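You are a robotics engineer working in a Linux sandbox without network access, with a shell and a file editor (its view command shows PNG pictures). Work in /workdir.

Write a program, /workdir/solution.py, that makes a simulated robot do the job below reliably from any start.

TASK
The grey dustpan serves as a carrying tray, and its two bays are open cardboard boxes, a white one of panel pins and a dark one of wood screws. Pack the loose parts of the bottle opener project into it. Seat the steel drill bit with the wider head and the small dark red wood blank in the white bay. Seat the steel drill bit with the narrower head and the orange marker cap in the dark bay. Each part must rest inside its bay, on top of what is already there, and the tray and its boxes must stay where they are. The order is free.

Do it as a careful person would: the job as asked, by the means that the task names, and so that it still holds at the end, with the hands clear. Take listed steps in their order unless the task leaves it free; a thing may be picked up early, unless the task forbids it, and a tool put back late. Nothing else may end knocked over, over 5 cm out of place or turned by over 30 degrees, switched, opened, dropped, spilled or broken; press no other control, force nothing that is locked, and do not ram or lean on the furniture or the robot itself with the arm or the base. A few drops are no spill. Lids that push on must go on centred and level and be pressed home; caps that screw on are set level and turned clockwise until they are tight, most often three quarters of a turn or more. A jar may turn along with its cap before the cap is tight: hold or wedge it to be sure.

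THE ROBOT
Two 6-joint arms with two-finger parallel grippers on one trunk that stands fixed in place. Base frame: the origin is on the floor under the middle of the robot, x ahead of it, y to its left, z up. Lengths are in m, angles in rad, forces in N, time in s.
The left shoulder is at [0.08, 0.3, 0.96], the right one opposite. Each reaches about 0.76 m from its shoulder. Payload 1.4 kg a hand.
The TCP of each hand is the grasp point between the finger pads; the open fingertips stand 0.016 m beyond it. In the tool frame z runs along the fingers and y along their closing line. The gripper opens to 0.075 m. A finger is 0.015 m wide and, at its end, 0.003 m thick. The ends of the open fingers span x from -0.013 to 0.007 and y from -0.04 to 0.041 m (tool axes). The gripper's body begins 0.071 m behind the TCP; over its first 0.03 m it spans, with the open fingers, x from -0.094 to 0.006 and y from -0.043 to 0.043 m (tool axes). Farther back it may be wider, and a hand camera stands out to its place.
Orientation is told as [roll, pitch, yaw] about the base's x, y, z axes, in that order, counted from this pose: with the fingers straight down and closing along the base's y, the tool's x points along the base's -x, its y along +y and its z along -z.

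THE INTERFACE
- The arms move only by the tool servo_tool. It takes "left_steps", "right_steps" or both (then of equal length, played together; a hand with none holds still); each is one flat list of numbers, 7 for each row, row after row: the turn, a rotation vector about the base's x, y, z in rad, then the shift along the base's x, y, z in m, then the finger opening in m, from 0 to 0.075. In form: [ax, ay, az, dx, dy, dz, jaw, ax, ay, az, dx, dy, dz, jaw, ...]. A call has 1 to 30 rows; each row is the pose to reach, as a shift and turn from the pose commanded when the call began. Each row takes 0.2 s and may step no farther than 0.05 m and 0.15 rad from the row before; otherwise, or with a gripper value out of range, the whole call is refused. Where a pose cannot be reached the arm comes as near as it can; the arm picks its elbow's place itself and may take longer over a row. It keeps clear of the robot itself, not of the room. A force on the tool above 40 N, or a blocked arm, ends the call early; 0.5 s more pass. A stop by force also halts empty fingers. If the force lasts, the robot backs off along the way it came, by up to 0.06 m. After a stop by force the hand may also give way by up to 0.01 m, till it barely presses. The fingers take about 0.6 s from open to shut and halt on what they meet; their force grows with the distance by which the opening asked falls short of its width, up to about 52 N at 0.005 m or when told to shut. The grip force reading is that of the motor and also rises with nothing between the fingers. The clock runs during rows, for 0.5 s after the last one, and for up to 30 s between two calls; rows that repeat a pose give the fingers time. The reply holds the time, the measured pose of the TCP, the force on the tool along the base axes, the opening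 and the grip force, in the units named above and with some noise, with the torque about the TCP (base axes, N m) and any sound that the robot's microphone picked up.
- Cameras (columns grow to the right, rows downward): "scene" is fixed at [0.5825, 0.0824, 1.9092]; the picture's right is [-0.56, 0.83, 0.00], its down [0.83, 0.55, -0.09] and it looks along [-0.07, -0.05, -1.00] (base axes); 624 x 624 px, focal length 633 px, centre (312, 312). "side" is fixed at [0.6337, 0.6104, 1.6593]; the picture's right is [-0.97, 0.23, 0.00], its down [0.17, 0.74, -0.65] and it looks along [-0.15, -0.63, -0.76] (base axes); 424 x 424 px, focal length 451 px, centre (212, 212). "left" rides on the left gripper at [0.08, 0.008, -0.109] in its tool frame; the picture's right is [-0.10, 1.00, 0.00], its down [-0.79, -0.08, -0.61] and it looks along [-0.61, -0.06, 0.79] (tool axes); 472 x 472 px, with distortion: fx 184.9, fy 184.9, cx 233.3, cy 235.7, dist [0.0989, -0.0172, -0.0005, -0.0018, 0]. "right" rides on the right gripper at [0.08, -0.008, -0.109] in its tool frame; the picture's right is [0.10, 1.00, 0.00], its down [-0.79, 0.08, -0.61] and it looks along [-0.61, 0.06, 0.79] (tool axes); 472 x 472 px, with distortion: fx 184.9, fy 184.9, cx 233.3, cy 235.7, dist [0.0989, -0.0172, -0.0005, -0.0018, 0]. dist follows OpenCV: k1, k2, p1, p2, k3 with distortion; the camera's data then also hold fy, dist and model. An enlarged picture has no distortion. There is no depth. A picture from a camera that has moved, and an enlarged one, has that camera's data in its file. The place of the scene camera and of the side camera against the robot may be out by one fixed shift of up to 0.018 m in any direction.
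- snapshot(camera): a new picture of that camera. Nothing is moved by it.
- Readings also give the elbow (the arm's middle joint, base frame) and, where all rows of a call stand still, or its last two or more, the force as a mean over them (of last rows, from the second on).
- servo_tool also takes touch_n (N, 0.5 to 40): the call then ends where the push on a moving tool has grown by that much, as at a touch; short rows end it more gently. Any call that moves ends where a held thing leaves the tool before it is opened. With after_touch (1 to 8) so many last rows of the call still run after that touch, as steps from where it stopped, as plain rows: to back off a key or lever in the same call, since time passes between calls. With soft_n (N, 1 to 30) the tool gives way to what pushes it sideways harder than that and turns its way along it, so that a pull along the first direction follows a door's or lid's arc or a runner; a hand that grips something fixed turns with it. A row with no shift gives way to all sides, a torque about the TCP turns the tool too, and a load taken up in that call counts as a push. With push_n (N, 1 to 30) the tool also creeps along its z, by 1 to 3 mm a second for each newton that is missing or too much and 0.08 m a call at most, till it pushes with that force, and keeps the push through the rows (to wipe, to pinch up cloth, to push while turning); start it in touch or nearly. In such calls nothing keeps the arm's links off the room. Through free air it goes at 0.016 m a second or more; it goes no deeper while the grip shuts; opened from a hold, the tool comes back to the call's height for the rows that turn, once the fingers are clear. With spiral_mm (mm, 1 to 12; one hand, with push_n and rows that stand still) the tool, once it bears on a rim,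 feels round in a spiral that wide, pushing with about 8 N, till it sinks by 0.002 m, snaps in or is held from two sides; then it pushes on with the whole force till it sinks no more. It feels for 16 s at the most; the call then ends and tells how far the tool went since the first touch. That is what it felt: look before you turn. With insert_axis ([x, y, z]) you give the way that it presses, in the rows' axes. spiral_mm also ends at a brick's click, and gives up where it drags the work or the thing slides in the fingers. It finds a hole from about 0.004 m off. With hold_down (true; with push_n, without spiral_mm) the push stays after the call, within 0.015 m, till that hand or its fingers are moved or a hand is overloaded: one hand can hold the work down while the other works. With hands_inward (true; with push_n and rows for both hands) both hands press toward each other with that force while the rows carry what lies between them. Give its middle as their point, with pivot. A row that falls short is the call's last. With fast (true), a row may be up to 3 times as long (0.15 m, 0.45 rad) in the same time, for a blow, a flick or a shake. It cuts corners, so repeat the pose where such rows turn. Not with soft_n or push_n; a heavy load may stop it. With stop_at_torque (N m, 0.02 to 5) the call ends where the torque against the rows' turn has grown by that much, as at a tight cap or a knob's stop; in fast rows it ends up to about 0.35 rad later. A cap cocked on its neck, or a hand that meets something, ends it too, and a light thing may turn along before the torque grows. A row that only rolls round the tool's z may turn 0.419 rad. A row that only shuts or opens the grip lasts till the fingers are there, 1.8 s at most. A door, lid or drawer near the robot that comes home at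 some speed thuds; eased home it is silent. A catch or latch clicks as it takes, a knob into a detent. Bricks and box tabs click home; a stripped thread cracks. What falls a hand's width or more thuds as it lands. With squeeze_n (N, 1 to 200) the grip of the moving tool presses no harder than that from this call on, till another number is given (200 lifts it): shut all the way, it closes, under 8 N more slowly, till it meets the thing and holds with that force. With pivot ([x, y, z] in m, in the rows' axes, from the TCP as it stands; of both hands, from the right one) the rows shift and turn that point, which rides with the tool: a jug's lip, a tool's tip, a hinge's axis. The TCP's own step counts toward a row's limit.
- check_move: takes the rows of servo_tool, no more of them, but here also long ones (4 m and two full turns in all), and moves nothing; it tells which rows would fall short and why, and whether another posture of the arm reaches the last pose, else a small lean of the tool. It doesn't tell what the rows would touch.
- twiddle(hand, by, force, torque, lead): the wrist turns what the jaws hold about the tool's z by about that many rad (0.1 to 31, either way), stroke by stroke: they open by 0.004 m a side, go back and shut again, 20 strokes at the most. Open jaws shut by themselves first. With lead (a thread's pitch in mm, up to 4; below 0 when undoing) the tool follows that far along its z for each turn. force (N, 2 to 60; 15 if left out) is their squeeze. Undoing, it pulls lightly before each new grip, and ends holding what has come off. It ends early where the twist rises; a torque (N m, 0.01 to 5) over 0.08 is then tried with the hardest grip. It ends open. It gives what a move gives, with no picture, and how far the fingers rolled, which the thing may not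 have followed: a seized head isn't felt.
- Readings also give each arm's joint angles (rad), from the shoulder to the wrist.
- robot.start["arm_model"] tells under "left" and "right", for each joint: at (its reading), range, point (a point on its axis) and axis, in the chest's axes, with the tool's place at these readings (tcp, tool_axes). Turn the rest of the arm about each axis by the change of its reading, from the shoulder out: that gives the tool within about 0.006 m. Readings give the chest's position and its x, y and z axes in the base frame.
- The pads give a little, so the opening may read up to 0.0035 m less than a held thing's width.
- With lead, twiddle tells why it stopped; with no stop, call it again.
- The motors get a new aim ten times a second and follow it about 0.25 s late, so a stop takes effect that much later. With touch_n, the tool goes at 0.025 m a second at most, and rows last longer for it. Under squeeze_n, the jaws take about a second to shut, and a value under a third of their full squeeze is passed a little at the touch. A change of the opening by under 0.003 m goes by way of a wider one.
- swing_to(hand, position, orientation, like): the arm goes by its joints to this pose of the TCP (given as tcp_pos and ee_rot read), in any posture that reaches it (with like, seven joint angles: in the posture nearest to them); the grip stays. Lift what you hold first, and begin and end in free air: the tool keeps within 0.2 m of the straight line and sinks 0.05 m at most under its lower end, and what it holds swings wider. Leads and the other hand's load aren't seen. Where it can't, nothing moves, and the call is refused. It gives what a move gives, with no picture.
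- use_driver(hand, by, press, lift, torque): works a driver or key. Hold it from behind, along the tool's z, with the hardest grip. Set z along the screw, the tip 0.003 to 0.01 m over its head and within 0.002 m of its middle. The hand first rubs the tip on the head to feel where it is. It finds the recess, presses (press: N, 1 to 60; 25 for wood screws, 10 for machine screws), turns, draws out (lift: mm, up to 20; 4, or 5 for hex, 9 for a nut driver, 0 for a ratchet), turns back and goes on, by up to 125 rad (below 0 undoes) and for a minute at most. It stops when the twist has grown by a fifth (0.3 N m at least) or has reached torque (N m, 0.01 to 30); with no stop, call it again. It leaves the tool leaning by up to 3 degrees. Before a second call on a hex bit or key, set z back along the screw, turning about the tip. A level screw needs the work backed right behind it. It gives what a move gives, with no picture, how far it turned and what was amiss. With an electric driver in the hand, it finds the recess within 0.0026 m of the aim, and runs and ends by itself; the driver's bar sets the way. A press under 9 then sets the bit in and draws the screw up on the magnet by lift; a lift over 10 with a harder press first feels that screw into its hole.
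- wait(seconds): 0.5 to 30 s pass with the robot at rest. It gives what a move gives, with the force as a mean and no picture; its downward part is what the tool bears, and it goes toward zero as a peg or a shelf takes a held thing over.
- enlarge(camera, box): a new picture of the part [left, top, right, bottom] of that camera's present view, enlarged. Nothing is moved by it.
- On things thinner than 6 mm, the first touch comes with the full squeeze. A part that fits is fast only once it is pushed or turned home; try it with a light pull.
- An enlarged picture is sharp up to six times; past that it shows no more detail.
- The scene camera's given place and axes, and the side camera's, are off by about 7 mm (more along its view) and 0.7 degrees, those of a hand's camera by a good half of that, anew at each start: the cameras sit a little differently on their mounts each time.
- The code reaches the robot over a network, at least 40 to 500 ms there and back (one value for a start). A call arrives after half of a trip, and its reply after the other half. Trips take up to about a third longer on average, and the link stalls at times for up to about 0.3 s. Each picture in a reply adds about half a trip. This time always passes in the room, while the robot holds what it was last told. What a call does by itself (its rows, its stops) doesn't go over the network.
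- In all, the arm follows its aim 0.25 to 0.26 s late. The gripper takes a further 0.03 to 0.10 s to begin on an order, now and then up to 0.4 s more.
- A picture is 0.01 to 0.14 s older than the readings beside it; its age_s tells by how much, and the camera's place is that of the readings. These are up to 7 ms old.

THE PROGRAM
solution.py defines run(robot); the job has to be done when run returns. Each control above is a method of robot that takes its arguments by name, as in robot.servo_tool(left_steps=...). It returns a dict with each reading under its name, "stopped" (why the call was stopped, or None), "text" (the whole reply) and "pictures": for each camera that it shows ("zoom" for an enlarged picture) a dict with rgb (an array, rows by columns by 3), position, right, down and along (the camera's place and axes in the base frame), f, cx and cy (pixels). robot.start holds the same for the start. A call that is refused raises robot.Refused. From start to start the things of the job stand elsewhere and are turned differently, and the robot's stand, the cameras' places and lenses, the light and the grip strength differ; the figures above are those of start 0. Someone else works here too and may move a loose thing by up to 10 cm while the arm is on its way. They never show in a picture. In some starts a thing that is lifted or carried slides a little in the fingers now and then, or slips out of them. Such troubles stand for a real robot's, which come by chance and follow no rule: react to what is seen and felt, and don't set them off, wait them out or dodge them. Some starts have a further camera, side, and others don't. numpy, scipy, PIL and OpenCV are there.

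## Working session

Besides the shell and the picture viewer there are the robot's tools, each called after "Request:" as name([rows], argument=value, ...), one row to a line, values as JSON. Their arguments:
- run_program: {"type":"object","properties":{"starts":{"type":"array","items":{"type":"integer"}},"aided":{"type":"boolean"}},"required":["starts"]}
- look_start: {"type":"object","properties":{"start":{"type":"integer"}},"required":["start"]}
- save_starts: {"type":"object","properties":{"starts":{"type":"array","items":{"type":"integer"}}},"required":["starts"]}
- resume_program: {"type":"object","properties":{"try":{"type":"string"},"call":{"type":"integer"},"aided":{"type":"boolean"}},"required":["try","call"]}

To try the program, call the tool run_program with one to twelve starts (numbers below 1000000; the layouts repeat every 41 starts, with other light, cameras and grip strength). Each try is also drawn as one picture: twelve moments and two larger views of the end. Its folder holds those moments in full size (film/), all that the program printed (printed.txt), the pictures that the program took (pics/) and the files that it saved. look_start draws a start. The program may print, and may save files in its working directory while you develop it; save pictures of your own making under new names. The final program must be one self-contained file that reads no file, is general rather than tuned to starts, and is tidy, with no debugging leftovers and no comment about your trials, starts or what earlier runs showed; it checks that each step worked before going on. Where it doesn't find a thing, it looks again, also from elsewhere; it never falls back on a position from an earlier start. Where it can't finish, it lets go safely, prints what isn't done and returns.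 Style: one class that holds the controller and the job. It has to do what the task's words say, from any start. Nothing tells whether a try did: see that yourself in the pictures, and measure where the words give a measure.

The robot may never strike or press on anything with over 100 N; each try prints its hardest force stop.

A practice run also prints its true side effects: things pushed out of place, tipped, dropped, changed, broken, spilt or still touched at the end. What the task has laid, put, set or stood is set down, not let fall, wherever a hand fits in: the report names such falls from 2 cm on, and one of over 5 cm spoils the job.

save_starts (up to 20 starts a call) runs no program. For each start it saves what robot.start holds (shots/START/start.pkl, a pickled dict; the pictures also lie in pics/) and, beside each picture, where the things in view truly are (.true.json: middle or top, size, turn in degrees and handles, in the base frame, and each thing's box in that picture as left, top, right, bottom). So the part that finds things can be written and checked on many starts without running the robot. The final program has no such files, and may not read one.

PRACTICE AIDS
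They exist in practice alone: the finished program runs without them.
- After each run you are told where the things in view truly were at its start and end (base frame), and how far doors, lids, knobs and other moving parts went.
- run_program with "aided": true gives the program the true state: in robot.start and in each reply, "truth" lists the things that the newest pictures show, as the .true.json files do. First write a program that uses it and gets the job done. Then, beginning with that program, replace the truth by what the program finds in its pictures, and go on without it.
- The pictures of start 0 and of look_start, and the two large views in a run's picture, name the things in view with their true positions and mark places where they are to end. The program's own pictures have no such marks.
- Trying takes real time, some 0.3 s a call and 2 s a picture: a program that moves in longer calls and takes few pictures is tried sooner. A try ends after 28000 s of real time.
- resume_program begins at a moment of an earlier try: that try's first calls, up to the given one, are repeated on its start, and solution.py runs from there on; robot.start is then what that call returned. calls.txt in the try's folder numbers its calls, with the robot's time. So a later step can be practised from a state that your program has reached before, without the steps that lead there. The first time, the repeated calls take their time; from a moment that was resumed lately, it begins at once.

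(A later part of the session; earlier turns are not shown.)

```bash
cd /workdir && wc -l dev/src/*.py && cat dev/src/a_head.py dev/src/b_arm.py
```

```text
  494 dev/src/a_head.py
  159 dev/src/b_arm.py
  208 dev/src/c_sight.py
  327 dev/src/d_scene.py
  216 dev/src/e_plan.py
  250 dev/src/f_job.py
 1654 total
"""Packs two drill bits, a wood blank and a marker cap into the two boxes in the dustpan.

The scene camera gives a map of the bench: its wood grain, the tray, the bays and the parts.
Each hand finds its true pose on that map by matching the grain in its own camera. Grasp and
release are planned together against a height map, and every step is checked before the next.
Lengths are in m, angles in rad; a pose is a position and a rotation matrix.
"""
from functools import partial
from types import SimpleNamespace as Record

import cv2
import numpy as np
from scipy import ndimage
from scipy.spatial.transform import Rotation

X, Y, Z = np.eye(3)
DOWN = np.diag([-1.0, 1.0, -1.0])
HANDS = {"left": 1, "right": -1}
JAW_OPEN = 0.075
LET_GO = 0.006
EMPTY = 0.004
FINGERTIP = 0.016
PINCH = np.array([-0.002, 0.0, 0.008])

# Joints, in order: heading, shoulder, elbow bend, wrist pitch, wrist swing, roll.
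SHOULDER_OUT, UPPER_ARM, FOREARM, WRIST = 0.020, 0.264, 0.2523, 0.074
FOREARM_KINK = 0.24
WRIST_TO_TCP = np.array([0.044, 0.0, 0.166])
RAISE = np.array([0.0, -1.0, 0.0, 0.0, 0.0, 0.0])
JOINT_LOW = np.array([-1.5, -0.6, 0.24, -1.5, -1.5, -2.03])
JOINT_HIGH = np.array([1.5, 2.0, 2.6, 1.49, 1.5, 2.03])
JOINT_RESERVE = np.array([0.1, 0.1, 0.15, 0.07, 0.2, 0.08])
JOINT_DOUBT = np.array([0.005, 0.006, 0.006, 0.025, 0.025, 0.06])
HEADING_PLAY = 0.0022
STEERING = [0, 1, 3]

BENCH = 0.900
RIM = BENCH + 0.055
FILL = BENCH + 0.007
SEATED = -0.028
RISKY = 120
TRAY_HALF = np.array([0.109, 0.122])
BOX_HALF = np.array([0.056, 0.036])
BOTTOM_HALF = np.array([0.053, 0.031])
CARD = 0.0014
MAP_ORIGIN = np.array([0.15, -0.80])
MAP_SIZE = np.array([0.90, 1.60])
MAP_MIDDLE = np.r_[MAP_ORIGIN + MAP_SIZE / 2, BENCH]
MAP_DOUBT = np.array([0.018, 0.018, 0.006, 0.008, 0.008, 0.012, 0.015])
GRAIN_CELL = 0.0005
RELIEF_CELL = 0.001

# A part lies along its own x, head forward; a piece is (from, to, half width).
PARTS = {
    "wide drill bit": dict(
        bay="white", colour="steel", square=False, balance=0.020, hold=(-0.030, 0.012),
        pieces=[(-0.0455, 0.0275, 0.005), (0.0275, 0.0425, 0.0175), (0.0425, 0.0455, 0.001)]),
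    "wood blank": dict(
        bay="white", colour="red", square=True, balance=0.0, hold=(-0.018, 0.018),
        pieces=[(-0.028, 0.028, 0.0108)]),
    "narrow drill bit": dict(
        bay="dark", colour="steel", square=False, balance=0.005, hold=(-0.030, 0.015),
        pieces=[(-0.0455, 0.0330, 0.005), (0.0330, 0.0425, 0.010), (0.0425, 0.0455, 0.001)]),
    "marker cap": dict(
        bay="dark", colour="orange", square=False, balance=0.0, hold=(-0.016, 0.016),
        pieces=[(-0.026, 0.026, 0.0068)]),
}


def rotation(vector):
    vector = np.asarray(vector, float)
    return Rotation.from_rotvec(vector.reshape(-1, 3)).as_matrix().reshape(*vector.shape, 3)


def about(axis, angle):
    return rotation(np.multiply.outer(angle, axis))


def turn_between(start, end):
    return Rotation.from_matrix(end @ inverse(start)).as_rotvec()


def heading_of(rot):
    return np.arctan2(rot[1, 0], rot[0, 0])


def inverse(rot):
    return np.swapaxes(rot, -1, -2)


def turned(rot, vector):
    return (rot @ np.asarray(vector)[..., None])[..., 0]


def placed(points, pos, rot):
    """Points of a body at one pose, or at each of many."""
    return points @ inverse(rot) + pos[..., None, :]


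def length(vector):
    return np.linalg.norm(vector, axis=-1)


def dot(a, b):
    return (a * b).sum(axis=-1, keepdims=True)


def unit(vector):
    return vector / np.maximum(length(vector), 1e-9)[..., None]


def vectors(*parts):
    return np.stack(np.broadcast_arrays(*parts), axis=-1).astype(float)


def polyline(corners, step):
    corners = np.asarray(corners, float)
    return np.vstack([np.linspace(a, b, int(length(b - a) / step) + 1, endpoint=False)
                      for a, b in zip(corners, corners[1:])])


def over(value, limit):
    return np.maximum(value - limit, 0.0)


def ramp(value, low, high):
    return np.clip((value - low) / (high - low), 0.0, 1.0)


def scatter(shift, turn):
    """The covariance of a pose that is uncertain by this much."""
    return np.diag(np.repeat([shift, turn], 3) ** 2)


def blur(image, sigma):
    return cv2.GaussianBlur(image.astype(np.float32), (0, 0), sigma)


def disc(radius):
    return cv2.getStructuringElement(cv2.MORPH_ELLIPSE, (2 * int(round(radius)) + 1,) * 2)


def blobs(mask, radius):
    """Outlines of those parts of a mask that have room for a disc of this radius."""
    mask = cv2.morphologyEx(mask.astype(np.uint8), cv2.MORPH_OPEN, disc(radius))
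    return cv2.findContours(mask, cv2.RETR_EXTERNAL, cv2.CHAIN_APPROX_SIMPLE)[0]


def paint(mask, pixels):
    """Fills the hull of these places in a mask."""
    cv2.fillConvexPoly(mask, cv2.convexHull(np.round(pixels).astype(np.int32)), 1)


def sample(image, pixels):
    """Bilinear values at (column, row) places; zero outside the image."""
    flat = np.clip(pixels, -9, 30000).reshape(-1, 2).astype(np.float32)
    padded = np.pad(flat, ((0, 1024 - len(flat) % 1024), (0, 0))).reshape(-1, 1024, 2)
    values = cv2.remap(np.asarray(image, np.float32), padded, None, cv2.INTER_LINEAR)
    values = values.reshape(-1, *image.shape[2:])[:len(flat)]
    return values.reshape(pixels.shape[:-1] + image.shape[2:])


def search(cost, seeds, spread, size=300, rounds=10):
    """Least of cost, which rates many parameter rows at once, by a shrinking random search."""
    rng = np.random.default_rng(0)
    best = np.atleast_2d(np.asarray(seeds, float))
    costs = cost(best)
    for scale in np.geomspace(1.0, 0.03, rounds):
        a, b, c = best[rng.integers(len(best), size=(3, size))]
        trial = a + rng.normal(size=a.shape) * spread * scale
        trial += (b - c) * rng.choice([0.0, 0.6], (size, 1)) * (scale < 1.0)
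        best, costs = np.vstack([best, trial]), np.r_[costs, cost(trial)]
        keep = np.argsort(costs)[:size // 10]
        best, costs = best[keep], costs[keep]
    return best[0], costs[0]


def view_of(picture):
    axes = np.array([picture["right"], picture["down"], picture["along"]]).T
    return Record(pos=np.array(picture["position"], float),
                  rot=Rotation.from_matrix(axes).as_matrix(),
                  focal=np.array([picture["f"], picture.get("fy", picture["f"])]),
                  centre=np.array([picture["cx"], picture["cy"]]) - 0.5,
                  dist=picture.get("dist"), rgb=np.asarray(picture["rgb"], np.float32),
                  hidden=np.zeros(picture["rgb"].shape[:2], np.uint8))


def project(view, points):
    local = (points - view.pos) @ view.rot
    depth = np.maximum(local[..., 2], 1e-4)
    x, y = np.clip(local[..., 0] / depth, -3, 3), np.clip(local[..., 1] / depth, -3, 3)
    if view.dist is not None:
        k1, k2, p1, p2, k3 = view.dist
        r = np.minimum(x * x + y * y, 3.0)
        gain = 1 + r * (k1 + r * (k2 + r * k3))
        x, y = (x * gain + 2 * p1 * x * y + p2 * (r + 2 * x * x),
                y * gain + p1 * (r + 2 * y * y) + 2 * p2 * x * y)
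    return view.centre + view.focal * vectors(x, y)


def rays_at(view, pixels):
    """The directions in which an enlarged picture shows these places."""
    flat = (pixels - view.centre) / view.focal
    return unit(vectors(flat[..., 0], flat[..., 1], 1)) @ view.rot.T


def to_level(eye, rays, level=BENCH):
    """Rays from the eye, stretched down to a level."""
    return rays * ((level - eye[2]) / np.minimum(rays[..., 2], -1e-4))[..., None]


def grid(xs, ys, z):
    return vectors(xs[:, None], ys[None, :], z)


def map_grid(cell, z):
    xs, ys = (o + cell * np.arange(round(s / cell)) for o, s in zip(MAP_ORIGIN, MAP_SIZE))
    return grid(xs, ys, z)


def map_pixels(points, cell):
    return ((points[..., :2] - MAP_ORIGIN) / cell)[..., ::-1]


def brightness(rgb):
    return np.log(rgb.mean(axis=-1) + 8)


def colours(rgb):
    """How well each pixel fits each material, 0 to 1, judged against the tint of the wood."""
    tints = np.log(blur(rgb, 1.0) + 4) @ np.float32([[1, 0, 1], [-1, 1, 0], [0, -1, 0]])
    wooden = (tints[..., 1] > 0.25) & (tints[..., 0] > 0.08) & (tints[..., 0] < 0.5)
    usual = np.median(tints[wooden], axis=0) if wooden.mean() > 0.03 else [0.25, 0.42, 5.1]
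    red, yellow, light = np.moveaxis(tints - usual, -1, 0)
    reddish = ramp(red - 0.6 * yellow, 0.11, 0.21)
    vivid = ramp(red + np.maximum(light / 2, -0.2), 0.22, 0.32)
    return {"wood": ramp(red, 0.22, 0.12) * ramp(red, -0.16, -0.10) * ramp(yellow, -0.20, -0.10),
            "steel": (1 - reddish) * ramp(yellow, -0.04, -0.18),
            "red": reddish * (1 - vivid),
            "orange": reddish * vivid,
            "bright": ramp(light, -1.1, -0.2)}


def grain(rgb, mask, cell):
    """The wood's fine pattern within the mask, free of light and shade."""
    mask = mask.astype(np.float32)

    def mean(values, radius):
        return blur(values * mask, radius / cell) / np.maximum(blur(mask, radius / cell), 1e-3)

    level = brightness(rgb)
    detail = (mean(level, 0.0006) - mean(level, 0.003)) * mask
    return detail / np.sqrt(mean(detail ** 2, 0.008) + 0.012 ** 2)


def pattern_around(view, pos, rot, half):
    """The fine pattern that a picture shows on a level rectangle."""
    xs, ys = (GRAIN_CELL * np.arange(-count, count + 1) for count in half // GRAIN_CELL)
    level = brightness(sample(view.rgb, project(view, placed(grid(xs, ys, 0), pos, rot))))
    return np.tanh(5 * (blur(level, 0.8) - blur(level, 4)))


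def changes(rgb, before):
    """How far the fine pattern differs, 0 to 1, from an earlier picture's, but for small shifts."""
    levels = (brightness(blur(each, 0.8)) for each in (rgb, before))
    now, then = (level - blur(level, 2.5) for level in levels)
    least, matched = np.inf, then
    for shift in np.ndindex(9, 9):
        shifted = np.roll(then, np.subtract(shift, 4), (0, 1))
        misfit = cv2.blur(np.minimum(np.abs(now - shifted), 0.1), (41, 41))
        least, matched = np.minimum(least, misfit), np.where(misfit < least, shifted, matched)
    strength = blur(now ** 2 + matched ** 2, 2) + 0.03 ** 2
    return ramp(blur((now - matched) ** 2, 2) / strength, 0.25, 0.6)


def edge_field(rgb):
    """Each pixel's edge direction, doubled so that it doesn't matter which side is darker."""
    down, right = np.gradient(np.log(blur(rgb, 0.9) + 12), axis=(0, 1))
    doubled = ((right + 1j * down) ** 2).sum(axis=-1)
    return vectors(doubled.real, doubled.imag) / (np.abs(doubled)[..., None] + 0.006)


def resting_pose(part, x, y, yaw, floor=BENCH):
    """The pose in which a part lies on a level floor."""
    tail, _, thin = part.pieces[0]
    neck, _, thick = max(part.pieces, key=lambda piece: piece[2])
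    pitch = (thick - thin) / max(neck - tail, 1e-3)
    return vectors(x, y, floor + thin - tail * pitch), about(Z, yaw) @ about(Y, -pitch)


def settled(part, pose):
    """The pose in which a part lies on the boxes' fill, straight below this one."""
    return resting_pose(part, *pose.pos[:2], heading_of(pose.rot), FILL)


def leaning_pose(part, x, y, yaw, relief):
    """The pose in which a part lies lowest on a height map."""
    along, thick = np.vstack([vectors(np.linspace(start, end, int((end - start) / 0.005) + 2), half)
                              for start, end, half in part.pieces]).T
    pos = vectors(x, y, BENCH)
    rot = about(Z, yaw)[..., None, :, :] @ about(Y, np.radians(np.arange(-48, 49, 3)))
    axis = pos[..., None, None, :] + along[:, None] * rot[..., None, :, 0]
    rise = (BENCH + sample(relief, map_pixels(axis, RELIEF_CELL)) + thick - axis[..., 2]).max(-1)
    lowest = np.eye(rise.shape[-1])[(rise + part.balance * rot[..., 2, 0]).argmin(axis=-1)]
    return pos + dot(lowest, rise) * Z, (lowest[..., None, None] * rot).sum(axis=-3)


def tray_corners(pos, rot):
    (a, b), high = TRAY_HALF, RIM - BENCH
    return placed(vectors([a, -a, -a, -0.06], [[-b], [b]], [0, 0, high, high]).reshape(-1, 3), pos, rot)


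def grip_of(part, tool):
    """The part's pose in the tool's frame."""
    return (part.pos - tool.pos) @ tool.rot, tool.rot.T @ part.rot


def carried(part, tool):
    """The pose of a held part when the tool has this one."""
    return Record(pos=tool.pos + tool.rot @ part.grip[0], rot=tool.rot @ part.grip[1])


def holding(grip, pos, rot):
    """The tool's poses that give a held part these."""
    return pos - rot @ grip[1].T @ grip[0], rot @ grip[1].T


def is_over(points, frame, half):
    """Whether each point lies over the rectangle around a frame's middle."""
    return np.all(np.abs((points - frame.pos) @ frame.rot)[..., :2] < half, axis=-1)


def require(condition, setback):
    if not condition:
        raise RuntimeError(setback)


def surface(part, pieces=None):
    """Points on a part's surface, in its own frame."""
    rings = []
    for start, end, half in pieces or part.pieces:
        angle = np.linspace(0, 2 * np.pi, 16 if half > 0.008 else 8, endpoint=False)
        ring = vectors(0, np.cos(angle), np.sin(angle))
        ring *= half / (np.abs(ring).max(axis=1, keepdims=True) if part.square else 1)
        rings += [ring + X * s for s in np.linspace(start, end, int((end - start) / 0.007) + 2)]
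    return np.vstack(rings)


def end_heights(part, pos, rot):
    """How far the lowest points of a part's tail and of its head are above the boxes' rim."""
    skin = surface(part)
    heights = placed(skin, pos, rot)[..., 2] - RIM
    ends = skin[:, 0] == skin[:, 0].min(), skin[:, 0] > skin[:, 0].max() - 0.004
    return np.array([heights[..., end].min(axis=-1) for end in ends])


def box_outline(part, pos, rot, eye):
    _, end, half = part.pieces[0]
    faces = np.array([np.roll(np.diag([1, a, b]), axis, axis=1)
                      for axis in range(3) for a in (-1, 1) for b in (-1, 1)]).repeat(7, axis=0)
    steps = np.tile(np.linspace(-0.75, 0.75, 7), 12)[:, None]
    points = placed((steps * faces[:, 0] + faces[:, 1] + faces[:, 2]) * [end, half, half], pos, rot)
    along, first, second = (faces[:, index] @ inverse(rot) for index in range(3))
    normals = unit(np.cross(along, points - eye))
    return (points, normals * np.sign(dot(normals, first + second)),
            (dot(first, points - eye) * dot(second, points - eye))[..., 0] < 0)


def round_outline(part, pos, rot, eye):
    pos, axis = pos[:, None], rot[:, None, :, 0]
    side = unit(np.cross(axis, pos - eye))
    arc = np.linspace(-1.1, 1.1, 14)[:, None]
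    points, normals = [], []
    for index, (start, end, half) in enumerate(part.pieces[:2]):
        along = np.linspace(start + 0.002, end - 0.002, 6 if index else 16)[:, None]
        for sign, face in ((-1, start), (1, end)):
            points.append(pos + along * axis + sign * half * side)
            normals.append(sign * side + 0 * along)
            if index == 0 and sign > 0 and len(part.pieces) > 1:
                continue
            ahead, top = np.cross(unit(pos + face * axis - eye), side), np.cross(axis, side)
            slant = dot(top, ahead)
            angles = arc[np.abs(arc[:, 0]) > 0.55 * (index and sign < 0)]
            across, out = np.sin(angles) * side, sign * np.cos(angles)
            points.append(pos + face * axis + half * (across + out * np.sign(slant) * top))
            normals.append(unit(np.abs(slant) * across + out * ahead))
    points, normals = np.concatenate(points, axis=1), np.concatenate(normals, axis=1)
    return points, normals, np.ones(points.shape[:2])


def outline(part, pos, rot, eye):
    """Points on a part's edges at many poses, their outward normals, and which are its outline."""
    return (box_outline if part.square else round_outline)(part, pos, rot, eye)


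def finger_section(z):
    """Least and greatest x of a finger, and its thickness, at this z of the tool."""
    return (np.interp(z, [-0.056, -0.050, -0.038, FINGERTIP], [-0.094, -0.090, -0.058, -0.004]),
            0.0065,
            np.interp(z, [-0.060, -0.0135, FINGERTIP], [0.0285, 0.0081, 0.00285]))


def gripper_points(opening):
    """Points on the edges of the fingers, the gripper's body and its camera, in the tool frame."""
    z = np.r_[np.arange(FINGERTIP, -0.04, -0.004), -0.044, -0.050, -0.056]
    back, front, thick = finger_section(z)
    edges = (front, 0), (front, thick), (back, 0), (back, thick * (1 + 0.4 * ramp(z, 0, -0.055)))
    points = [vectors(x, side * (opening / 2 + y), z) for side in (-1, 1) for x, y in edges]
    rails = polyline([[0.009, 0.05, 0], [-0.097, 0.05, 0], [-0.097, -0.05, 0], [0.009, -0.05, 0],
                      [0.009, 0.05, 0]], 0.015)
    motor = about(Z, np.arange(10) * np.pi / 5) @ (0.033 * X) - WRIST_TO_TCP[0] * X
    camera = np.array([[0.073, 0, -0.122], [0.087, 0, -0.137], [0.102, 0, -0.122],
                       [0.089, 0, -0.107], [0.040, 0, -0.120]])
    return np.vstack(points + [rails - Z * depth for depth in (0.060, 0.087)]
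                     + [motor - Z * depth for depth in (0.140, 0.190)]
                     + [camera + Y * y for y in (-0.022, 0.0, 0.022)])


def pose_for(hand, joints):
    heading, shoulder, bend, pitch, swing, roll = np.moveaxis(joints, -1, 0)
    forearm = shoulder + bend
    tilt = forearm + FOREARM_KINK + pitch - np.pi
    out, up = (UPPER_ARM * wave(shoulder) + FOREARM * wave(forearm) - WRIST * wave(tilt)
               for wave in (np.sin, np.cos))
    rot = about(Z, heading) @ about(Y, tilt) @ about(X, swing) @ about(Z, roll) @ DOWN
    wrist = hand.base + turned(about(Z, heading), vectors(SHOULDER_OUT + out, 0, up))
    return wrist + rot @ WRIST_TO_TCP, rot


def joints_for(hand, pos, rot):
    """The joints for a pose; where it is out of reach, the bend is negative."""
    wrist = pos - rot @ WRIST_TO_TCP - hand.base
    heading = np.arctan2(wrist[..., 1], wrist[..., 0])
    local = about(Z, -heading) @ rot @ DOWN
    tilt = np.arctan2(local[..., 0, 2], local[..., 2, 2])
    out = length(wrist[..., :2]) - SHOULDER_OUT + WRIST * np.sin(tilt)
    up = wrist[..., 2] + WRIST * np.cos(tilt)
    cosine = (out ** 2 + up ** 2 - UPPER_ARM ** 2 - FOREARM ** 2) / (2 * UPPER_ARM * FOREARM)
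    bend = np.arccos(np.clip(cosine, -1, 1))
    shoulder = np.arctan2(out, up) - np.arctan2(FOREARM * np.sin(bend),
                                                UPPER_ARM + FOREARM * np.cos(bend))
    return vectors(heading, shoulder, bend - np.sqrt(2 * over(cosine, 1)),
                   tilt + np.pi - shoulder - bend - FOREARM_KINK,
                   -np.arcsin(np.clip(local[..., 1, 2], -1, 1)),
                   np.arctan2(local[..., 1, 0], local[..., 1, 1]))


def jacobian(hand, joints):
    pos, rot = pose_for(hand, joints)
    nudged_pos, nudged_rot = pose_for(hand, joints + 1e-4 * np.eye(6))
    return np.c_[nudged_pos - pos, turn_between(rot, nudged_rot)].T / 1e-4


def joints_near(hand, pos, rot):
    """Joints within their range that hold the TCP at a place; the tool leans where it must."""
    joints = np.clip(joints_for(hand, pos, rot), JOINT_LOW, JOINT_HIGH)
    for _ in range(4):
        rates = jacobian(hand, joints)[:3, STEERING]
        joints[STEERING] += np.linalg.solve(rates, pos - pose_for(hand, joints)[0])
        joints = np.clip(joints, JOINT_LOW, JOINT_HIGH)
    return joints


def strain(joints):
    """How much of its reserve the worst joint uses; over 1 is beyond its range."""
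    return 1 - (np.minimum(joints - JOINT_LOW, JOINT_HIGH - joints) / JOINT_RESERVE).min(axis=-1)


def raised(hand, joints, height):
    """The joints with the tool lifted by the shoulder alone, which is all but straight up."""
    lever = length((pose_for(hand, joints)[0] - hand.base)[..., :2]) - SHOULDER_OUT
    return joints + np.multiply.outer(height / lever, RAISE)


def block(frame, low, high):
    """A solid between two corners, given in the frame of a body."""
    low, high = np.asarray(low, float), np.asarray(high, float)
    return Record(pos=frame.pos + frame.rot @ (low + high) / 2, rot=frame.rot,
                  half=np.abs(high - low) / 2)


def clearance(points, blocks, enough=0.03):
    """The signed distance of each point from the nearest block, up to what is enough."""
    room = np.full(points.shape[:-1], enough).ravel()
    flat = points.reshape(-1, 3).T
    index = np.flatnonzero(flat[2] < RIM + 0.03 + enough)
    flat = np.ascontiguousarray(flat[:, index])
    for solid in blocks:
        beyond = np.abs(solid.rot.T @ flat - (solid.pos @ solid.rot)[:, None]) - solid.half[:, None]
        near = np.flatnonzero(beyond.max(axis=0) < enough)
        beyond = beyond[:, near]
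        distance = length(over(beyond, 0).T) + np.minimum(beyond.max(axis=0), 0)
        room[index[near]] = np.minimum(room[index[near]], distance)
    return room.reshape(points.shape[:-1])


class Packer:
    """The controller of both arms, and the job."""

    def __init__(self, robot):
        self.robot = robot
        self.hands = [Record(name=name, side=side, jaw=JAW_OPEN, heading=0.0, bias=np.zeros(6),
                             load=None) for name, side in HANDS.items()]
        for hand in self.hands:
            pivot, shoulder = np.array(robot.start["arm_model"][hand.name]["point"][:2])
            hand.base = np.r_[pivot[:2], shoulder[2]] + robot.start["chest position"]
            self.read(hand, robot.start)
            view = view_of(robot.start["pictures"][hand.name])
            hand.aim = hand.joints
            hand.eye = (view.pos - hand.pos) @ hand.rot
            hand.eye_rot = hand.rot.T @ view.rot
        self.parts = [Record(name=name, pos=None, on_bench=True, seated=False, tries=0, failures=0,
                             tray_before=None, **facts) for name, facts in PARTS.items()]
        self.tray = None
        self.bays = {}
        self.clutter = []
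        self.sightings = []
        self.map_error = np.zeros(len(MAP_DOUBT))
        self.grain_count = np.zeros(np.round(MAP_SIZE / GRAIN_CELL).astype(int), np.float32)
        self.grain_map = np.zeros((*self.grain_count.shape, 4), np.float32)

    # ------------------------------------------------------------------ moving

    @staticmethod
    def read(hand, reply):
        """Takes in the readings; the heading trails its motor by the play in its gears."""
        hand.pos = np.array(reply[f"{hand.name}_tcp_pos"])
        hand.rot = Rotation.from_euler("xyz", reply[f"{hand.name}_ee_rot"]).as_matrix() @ DOWN
        hand.joints = joints_for(hand, hand.pos, hand.rot)
        hand.joints[0] += np.clip(hand.heading - hand.joints[0], -HEADING_PLAY, HEADING_PLAY)
        hand.heading = hand.joints[0]
        hand.width = reply[f"{hand.name}_gripper_width"]

    def servo(self, hand, aims):
        """One call with a row for each set of joints; False if it was cut short."""
        start = pose_for(hand, hand.aim)
        pos, rot = pose_for(hand, aims)
        rows = np.c_[turn_between(start[1], rot), pos - start[0], np.full(len(aims), hand.jaw)]
        reply = self.robot.servo_tool(**{f"{hand.name}_steps": rows.ravel().tolist()})
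        self.read(hand, reply)
        whole = not reply["stopped"] and not any("out of reach" in key for key in reply)
        hand.aim = aims[-1] if whole else hand.joints
        return whole

    def follow(self, hand, waypoints, pace=1.0):
        """Leads the joints smoothly through the waypoints; False if that was cut short."""
        waypoints = np.clip(np.atleast_2d(waypoints), JOINT_LOW, JOINT_HIGH)
        path = np.vstack([polyline([hand.aim, *waypoints], 0.01), waypoints[-1]])
        pos, rot = pose_for(hand, path)
        steps = np.maximum(length(np.diff(pos, axis=0)) / 0.025,
                           length(turn_between(rot[:-1], rot[1:])) / 0.09)
        progress = np.r_[0, np.cumsum(steps + 1e-9)] / pace
        eased = np.sin(np.linspace(0, np.pi / 2, int(progress[-1]) + 2)[1:]) ** 2 * progress[-1]
        aims = np.array([np.interp(eased, progress, joint) for joint in path.T]).T
        return all(self.servo(hand, aims[first:first + 30]) for first in range(0, len(aims), 30))

    def steer(self, hand, pos, under=0.001, up=Z, pressing=False):
        """Leads the soft joints on, down a line to a place on the map or until something is met.

        Heading and wrist pitch, which have the least friction, correct sideways; the shoulder
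        lowers, and raises only a tool that is well too low. Gives how far it falls short.
        """
        for _ in range(20):
            miss = pos - self.estimate(hand, hand.joints).pos
            aside = miss + up * over(-miss[2], 0.0)
            lead = self.lead(hand)
            leeway = [0.001, under] + 0.3 * over(np.r_[length(lead[:2]), lead[2]], 0.008)
            lower = miss[2] < -leeway[1]
            there = length(aside[:2]) < leeway[0] and not lower and miss[2] < 0.006
            if there or self.is_blocked(hand):
                break
            rise = max(0.8 * miss[2] - 0.001, -0.012) if lower else over(miss[2], 0.003)
            rise *= rise > 0 or length(aside[:2]) < 0.003
            rates = jacobian(hand, hand.joints)[:3, STEERING]
            aim = hand.aim.copy()
            aim[STEERING] += np.linalg.solve(rates, [*aside[:2], 0.0] + rise * up)
            if not self.follow(hand, hand.joints + np.clip(aim - hand.joints, -0.07, 0.07), 0.2):
                break
        short = length(pos - self.estimate(hand, hand.joints).pos)
        if self.is_blocked(hand) and not pressing:
            self.follow(hand, hand.joints + 0.3 * (hand.aim - hand.joints), 0.2)
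        return short

    @staticmethod
    def lead(hand):
        """The shift from the tool's aim to where it is; that grows as it presses on something."""
        return hand.pos - pose_for(hand, hand.aim)[0]

    def is_blocked(self, hand):
        return self.lead(hand)[2] > 0.019 or length(self.lead(hand)[:2]) > 0.017

    def glide(self, hand, shift):
        """Shifts the aim slowly along a straight line; the shoulder alone does the lifting."""
        pos, rot = pose_for(hand, hand.aim)
        line = [raised(hand, joints_near(hand, pos + step * [1, 1, 0], rot), step[2])
                for step in np.linspace(shift / 8, shift, 8)]
        return self.follow(hand, line, 0.2)

    def lift(self, hand, height):
        return self.follow(hand, raised(hand, hand.aim, height + max(self.lead(hand)[2], 0)), 0.3)

    def set_jaw(self, hand, opening):
        hand.jaw = float(np.clip(opening, 0.0, JAW_OPEN))
        self.servo(hand, np.tile(hand.aim, (3, 1)))

    @staticmethod
    def bulk(hand):
        """Points on the gripper and on what it holds, in the tool's frame."""
        load = [placed(surface(hand.load), *hand.load.grip)] if hand.load else []
        return np.vstack([gripper_points(max(hand.jaw, hand.width)), *load])

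    def depth(self, hand, tool):
        """How far the hand or its load reaches below the boxes' rim at this pose."""
        return RIM - placed(self.bulk(hand), tool.pos, tool.rot)[:, 2].min()

    def travel(self, hand, goal):
        """Goes to the goal by the joints, raised wherever something is in the way."""
        require(strain(goal) < 1.3, "that is out of the arm's reach")
        path = np.linspace(hand.aim, np.clip(goal, JOINT_LOW, JOINT_HIGH), 25)
        points, blocks = self.bulk(hand), self.obstacles(hand.load)
        heights = np.zeros(len(path))
        for _ in range(30):
            pos, rot = pose_for(hand, raised(hand, path, heights) + hand.bias)
            room = clearance(placed(points, pos + self.map_shift(pos), rot), blocks)
            heights += 0.005 * (room.min(axis=1) < 0.027)
        heights = ndimage.uniform_filter1d(ndimage.maximum_filter1d(heights, 7), 5)
        require(self.follow(hand, [*raised(hand, path, heights), goal]), "the move was cut short")

    def stance(self, hand, pos, roll):
        """The joints that hold the TCP at a place, with the fingers as steep as is easy."""
        heading = np.arctan2(*(pos - hand.base)[1::-1])
        tilts = np.radians(np.arange(15, 70, 5))
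        rot = about(Z, heading) @ about(Y, -tilts) @ about(Z, roll) @ DOWN
        joints = joints_for(hand, np.asarray(pos), rot)
        return joints[np.argmin(over(strain(joints), -1.0))]

    def park(self, hand):
        """Lifts the hand clear and takes it out of the scene camera's view of the bench."""
        goal = self.stance(hand, hand.base + [0.22, hand.side * 0.08, 0.05], 0.0)
        if np.allclose(hand.aim, goal, atol=1e-4):
            return
        if self.sightings:
            self.lift(hand, over(self.depth(hand, self.estimate(hand, hand.joints)), -0.02))
        self.travel(hand, goal)

    def lookouts(self, hand):
        """Joints from which the hand's camera overlooks its side of the bench."""
        spots = [self.tray.pos + [x, hand.side * y, 0.11]
                 for x, y in ((-0.06, 0.24), (0.0, 0.38), (0.07, 0.16))]
        stances = [self.stance(hand, spot, roll * hand.side)
                   for spot in spots for roll in (1.3, 0.0, -1.3)]
        return [joints for joints in stances if strain(joints) < 0.9]
```

```bash
cd /workdir && cat dev/src/f_job.py
```

```text
    # ------------------------------------------------------------------ the job

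    def run(self):
        ready = any(self.attempt(self.prepare, "getting ready") for _ in range(3))
        while ready and (part := self.next_part()):
            part.tries += 1
            worked = self.attempt(partial(self.pack, part), part.name)
            part.failures = 0 if worked else part.failures + 1
            for hand in self.hands:
                self.withdraw(hand)
            self.attempt(self.survey, "looking over the bench")
        for part in self.parts:
            print(f"The {part.name} is {'seated' if part.seated else 'NOT known to be seated'} "
                  f"in the {part.bay} bay.")

    def attempt(self, step, subject):
        """Takes a step; where that meets a setback, tells of it and gives False."""
        try:
            step()
        except (RuntimeError, self.robot.Refused) as setback:
            print(f"Setback ({subject}): {setback}")
            return False
        return True

    def next_part(self):
        """The first part that isn't seated; one that won't leave the bench lets others go ahead."""
        waiting = [part for part in self.parts if not part.seated and part.tries < 10]
        return min(waiting, key=lambda part: part.on_bench and part.failures > 3, default=None)

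    def prepare(self):
        """Maps the bench and finds both hands on the map."""
        for hand in self.hands:
            self.park(hand)
        for camera in ("scene", "scene", "side"):
            if not self.tray and camera in self.robot.start["pictures"]:
                self.tray = self.find_tray(self.snapshot(camera))
        require(self.tray, "the dustpan isn't to be seen")
        self.survey()
        for x, y in ((-0.03, 0.24), (-0.03, -0.24), (0.17, 0.22), (0.17, -0.22), (0.22, 0.0),
                     (0.03, 0.44), (0.0, -0.44)):
            self.learn_grain(self.close_up(self.tray.pos + [x, y, 0], 0.14))
        for hand in self.hands:
            self.calibrate(hand)
            self.park(hand)

    def calibrate(self, hand):
        """Finds the hand's camera against its fingers, and the arm's errors against the map."""
        lookouts = self.lookouts(hand)
        for joints in lookouts[:3]:
            self.travel(hand, joints)
            if self.find_eye(hand):
                break
        matches = 0
        for joints in lookouts:
            if matches < 3:
                self.travel(hand, joints)
                matches += self.look(hand).matched
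        require(matches > 1, f"the {hand.name} hand doesn't find its place by the wood grain")

    def survey(self):
        """With the hands parked, finds the bays, the parts not yet seated and the clutter."""
        view, close = self.snapshot("scene"), self.close_up(self.tray.pos, 0.16)
        followed = {name: self.follow_box(bay, close) for name, bay in self.bays.items()}
        self.bays = close.bays = followed or self.find_bays(close)
        for part in self.parts:
            if not part.seated:
                self.locate(part, view, close)
        self.find_clutter(view)

    def locate(self, part, view, close):
        """Finds out where a part lies, and whether it is seated.

        Pins and screws can hide a part, so one that was let go in its bay and shows nowhere
        else counts as seated.
        """
        found = self.find_on_bench(part, view, enlarging=True)
        part.on_bench = found is not None
        if part.on_bench or part.tray_before is None:
            part.tray_before = close
        found = found or self.find_on_tray(part, close)
        part.seated = self.is_seated(part, found or part)
        if part.seated:
            part.pos, part.rot = settled(part, found or part)
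        else:
            part.pos, part.rot = (found.pos, found.rot) if found else (None, None)

    def is_seated(self, part, pose):
        """Whether a part at this pose is in its bay, a long one with neither end on the rim."""
        bay = self.bays[part.bay]
        if pose.pos is None or not is_over(pose.pos, bay, bay.half):
            return False
        return len(part.pieces) == 1 or end_heights(part, pose.pos, pose.rot).max() < SEATED

    def seek(self, part):
        """Looks for a part with the hands' cameras."""
        for hand in sorted(self.hands, key=lambda each: length(each.base - self.bays[part.bay].pos)):
            for joints in self.lookouts(hand):
                if part.pos is None:
                    self.travel(hand, joints)
                    if found := self.find_on_bench(part, self.look(hand)):
                        part.pos, part.rot, part.on_bench = found.pos, found.rot, True
            self.park(hand)
        require(part.pos is not None, "it isn't to be seen")
        self.find_clutter(self.snapshot("scene"))

    def pack(self, part):
        """Takes a part to its bay; one that lies badly is first drawn nearer or laid down anew."""
        if part.pos is None:
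            self.seek(part)
        grasp = self.plan(part)
        if part.on_bench and grasp.cost - grasp.release.cost > 25:
            pull = self.plan_pull(part)
            if pull.cost < 150:
                self.pull(part, pull)
                return
        unsure = len(part.pieces) > 1 and not part.on_bench
        if unsure or (grasp.release.cost > 12.5 and not part.square):
            relay = self.plan_relay(part, grasp.hand)
            if relay and (unsure or relay.cost < grasp.cost - 3):
                self.pick(part, relay.grasp)
                self.set_down(grasp.hand, relay.setting)
                return
        require(grasp.cost < RISKY, "there is no safe way to take it")
        self.pick(part, grasp)
        self.place(part, grasp)

    def reach_for(self, part, target):
        """Brings the hand over a pose at the part, and makes sure that the part is still there."""
        hand = target.hand
        wide = placed(gripper_points(JAW_OPEN), target.pos + 0.03 * target.up, target.rot)
        roomy = clearance(wide, self.obstacles()).min() > 0.006
        self.set_jaw(hand, JAW_OPEN if roomy else target.opening)
        self.travel(hand, self.joints_over(hand, target, 0.055))
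        self.confirm(part, target)
        self.follow(hand, [self.joints_over(hand, target, height) for height in (0.055, 0.04)], 0.5)
        self.steer(hand, target.pos + 0.035 * target.up, under=0.004)
        self.confirm(part, target)
        self.set_jaw(hand, target.opening)

    def confirm(self, part, target):
        """Looks at a part from close by; where it has shifted a little, the target follows."""
        view = self.look(target.hand)
        if not part.on_bench:
            return
        guess = [*part.pos[:2], heading_of(part.rot)]
        found = self.fit_lying(part, self.outline_fit(part, view), guess)
        turn = found.rot @ part.rot.T
        change = max(length(found.pos - part.pos), 0.06 * abs(heading_of(turn)))
        require(found.score > 0.38 and change < 0.012, "it doesn't lie where it was seen")
        if change > 0.005:
            target.pos, target.rot = found.pos + turn @ (target.pos - part.pos), turn @ target.rot
            part.pos, part.rot = found.pos, found.rot

    def pull(self, part, pull):
        self.reach_for(part, pull)
        self.steer(pull.hand, pull.pos - 0.010 * Z, pressing=True)
        self.glide(pull.hand, pull.shift)

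    def pick(self, part, grasp):
        hand = grasp.hand
        self.reach_for(part, grasp)
        short = self.steer(hand, grasp.pos, up=grasp.up)
        require(short < 0.006, "the fingers don't get down to it")
        self.set_jaw(hand, 0.0)
        require(abs(hand.width - grasp.width) < 0.005, "the fingers didn't close on it")
        pos, rot = grip_of(part, self.estimate(hand, hand.joints))
        hand.load, part.grasp, part.grip = part, grasp, (pos * [1, 0, 1], rot)
        part.marks = self.mark_edges(part, self.finger_view(hand))
        self.lift(hand, 0.045)
        require(hand.width > EMPTY, "it has slipped out of the fingers")

    def has_slid(self, hand):
        """Makes sure that the hand still holds its part, and sees how that now sits."""
        part = hand.load
        require(hand.width > EMPTY, "it has slipped out of the fingers")
        held = self.fit_held(part, self.finger_view(hand))
        require(held.score > 0.25 or part.failures, "how it sits in the fingers isn't to be seen")
        skin = surface(part) * [1, part.square, part.square]
        slid = held.score > 0.25 and length(placed(skin, *held.grip)
                                            - placed(skin, *part.grip)).max() > 0.002
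        if slid:
            part.grip = held.grip
        return slid

    def carry(self, hand, target, aside=0.0):
        """Carries a part over the top of the target's way in, or aside of it; gives that place."""
        depth = self.depth(hand, target)
        goal = raised(hand, self.joints_over(hand, target, depth), 0.03)
        goal[0] += aside * hand.side
        self.travel(hand, goal)
        return target.pos + depth * target.up

    def place(self, part, grasp):
        """Lowers a held part into its bay, planning anew whenever it has slid, and lets go."""
        hand = grasp.hand
        self.has_slid(hand)
        release = self.plan_release(hand, part, part.grip, grasp.width, grasp.release)
        self.carry(hand, release, aside=0.33)
        self.look(hand)
        slid, slack = self.has_slid(hand), 0.007
        for _ in range(5):
            if slid:
                release = self.plan_release(hand, part, part.grip, grasp.width, release)
            require(release.cost < grasp.release.cost + 20, "it sits badly in the fingers")
            self.steer(hand, self.carry(hand, release) + 0.014 * Z, under=0.006)
            self.look(hand)
            if slid := self.has_slid(hand):
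                continue
            short = self.steer(hand, release.pos, under=0.003, up=release.up)
            require(hand.width > EMPTY, "it has slipped out of the fingers")
            if short < slack:
                return self.let_go(hand)
            self.back_out(hand, release)
            slack = 0.016
        raise RuntimeError("it doesn't go into its bay")

    def back_out(self, hand, release):
        """Lifts a part that has met the rim, and shifts the release away from the end that did."""
        tool = self.estimate(hand, hand.joints)
        pose = carried(hand.load, tool)
        tail, head = np.abs(end_heights(hand.load, pose.pos, pose.rot))
        release.pos = release.pos + 0.004 * np.sign(head - tail) * pose.rot[:, 0] * [1, 1, 0]
        self.glide(hand, self.depth(hand, tool) * release.up + 0.02 * Z)

    def let_go(self, hand):
        """Opens the fingers a little and draws them out; their load comes to lie below."""
        if part := hand.load:
            part.pos, part.rot = settled(part, carried(part, self.estimate(hand, hand.joints)))
        hand.load = None
        self.set_jaw(hand, hand.width + LET_GO + 0.001)
        self.glide(hand, (0.008 + max(self.lead(hand)[2], 0)) * Z - 0.025 * hand.rot[:, 2])

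    def set_down(self, hand, target):
        self.carry(hand, target)
        self.look(hand)
        self.steer(hand, target.pos, up=target.up)
        self.let_go(hand)

    def withdraw(self, hand):
        """Sets a part that is still held down where it lay, and parks the hand."""
        subject = f"{hand.name} hand"
        for _ in range(3):
            if hand.load and hand.width > EMPTY:
                self.attempt(partial(self.set_down, hand, hand.load.grasp), subject)
        if hand.jaw == 0:
            self.attempt(partial(self.let_go, hand), subject)
        for _ in range(3):
            if self.attempt(partial(self.park, hand), subject):
                break
```

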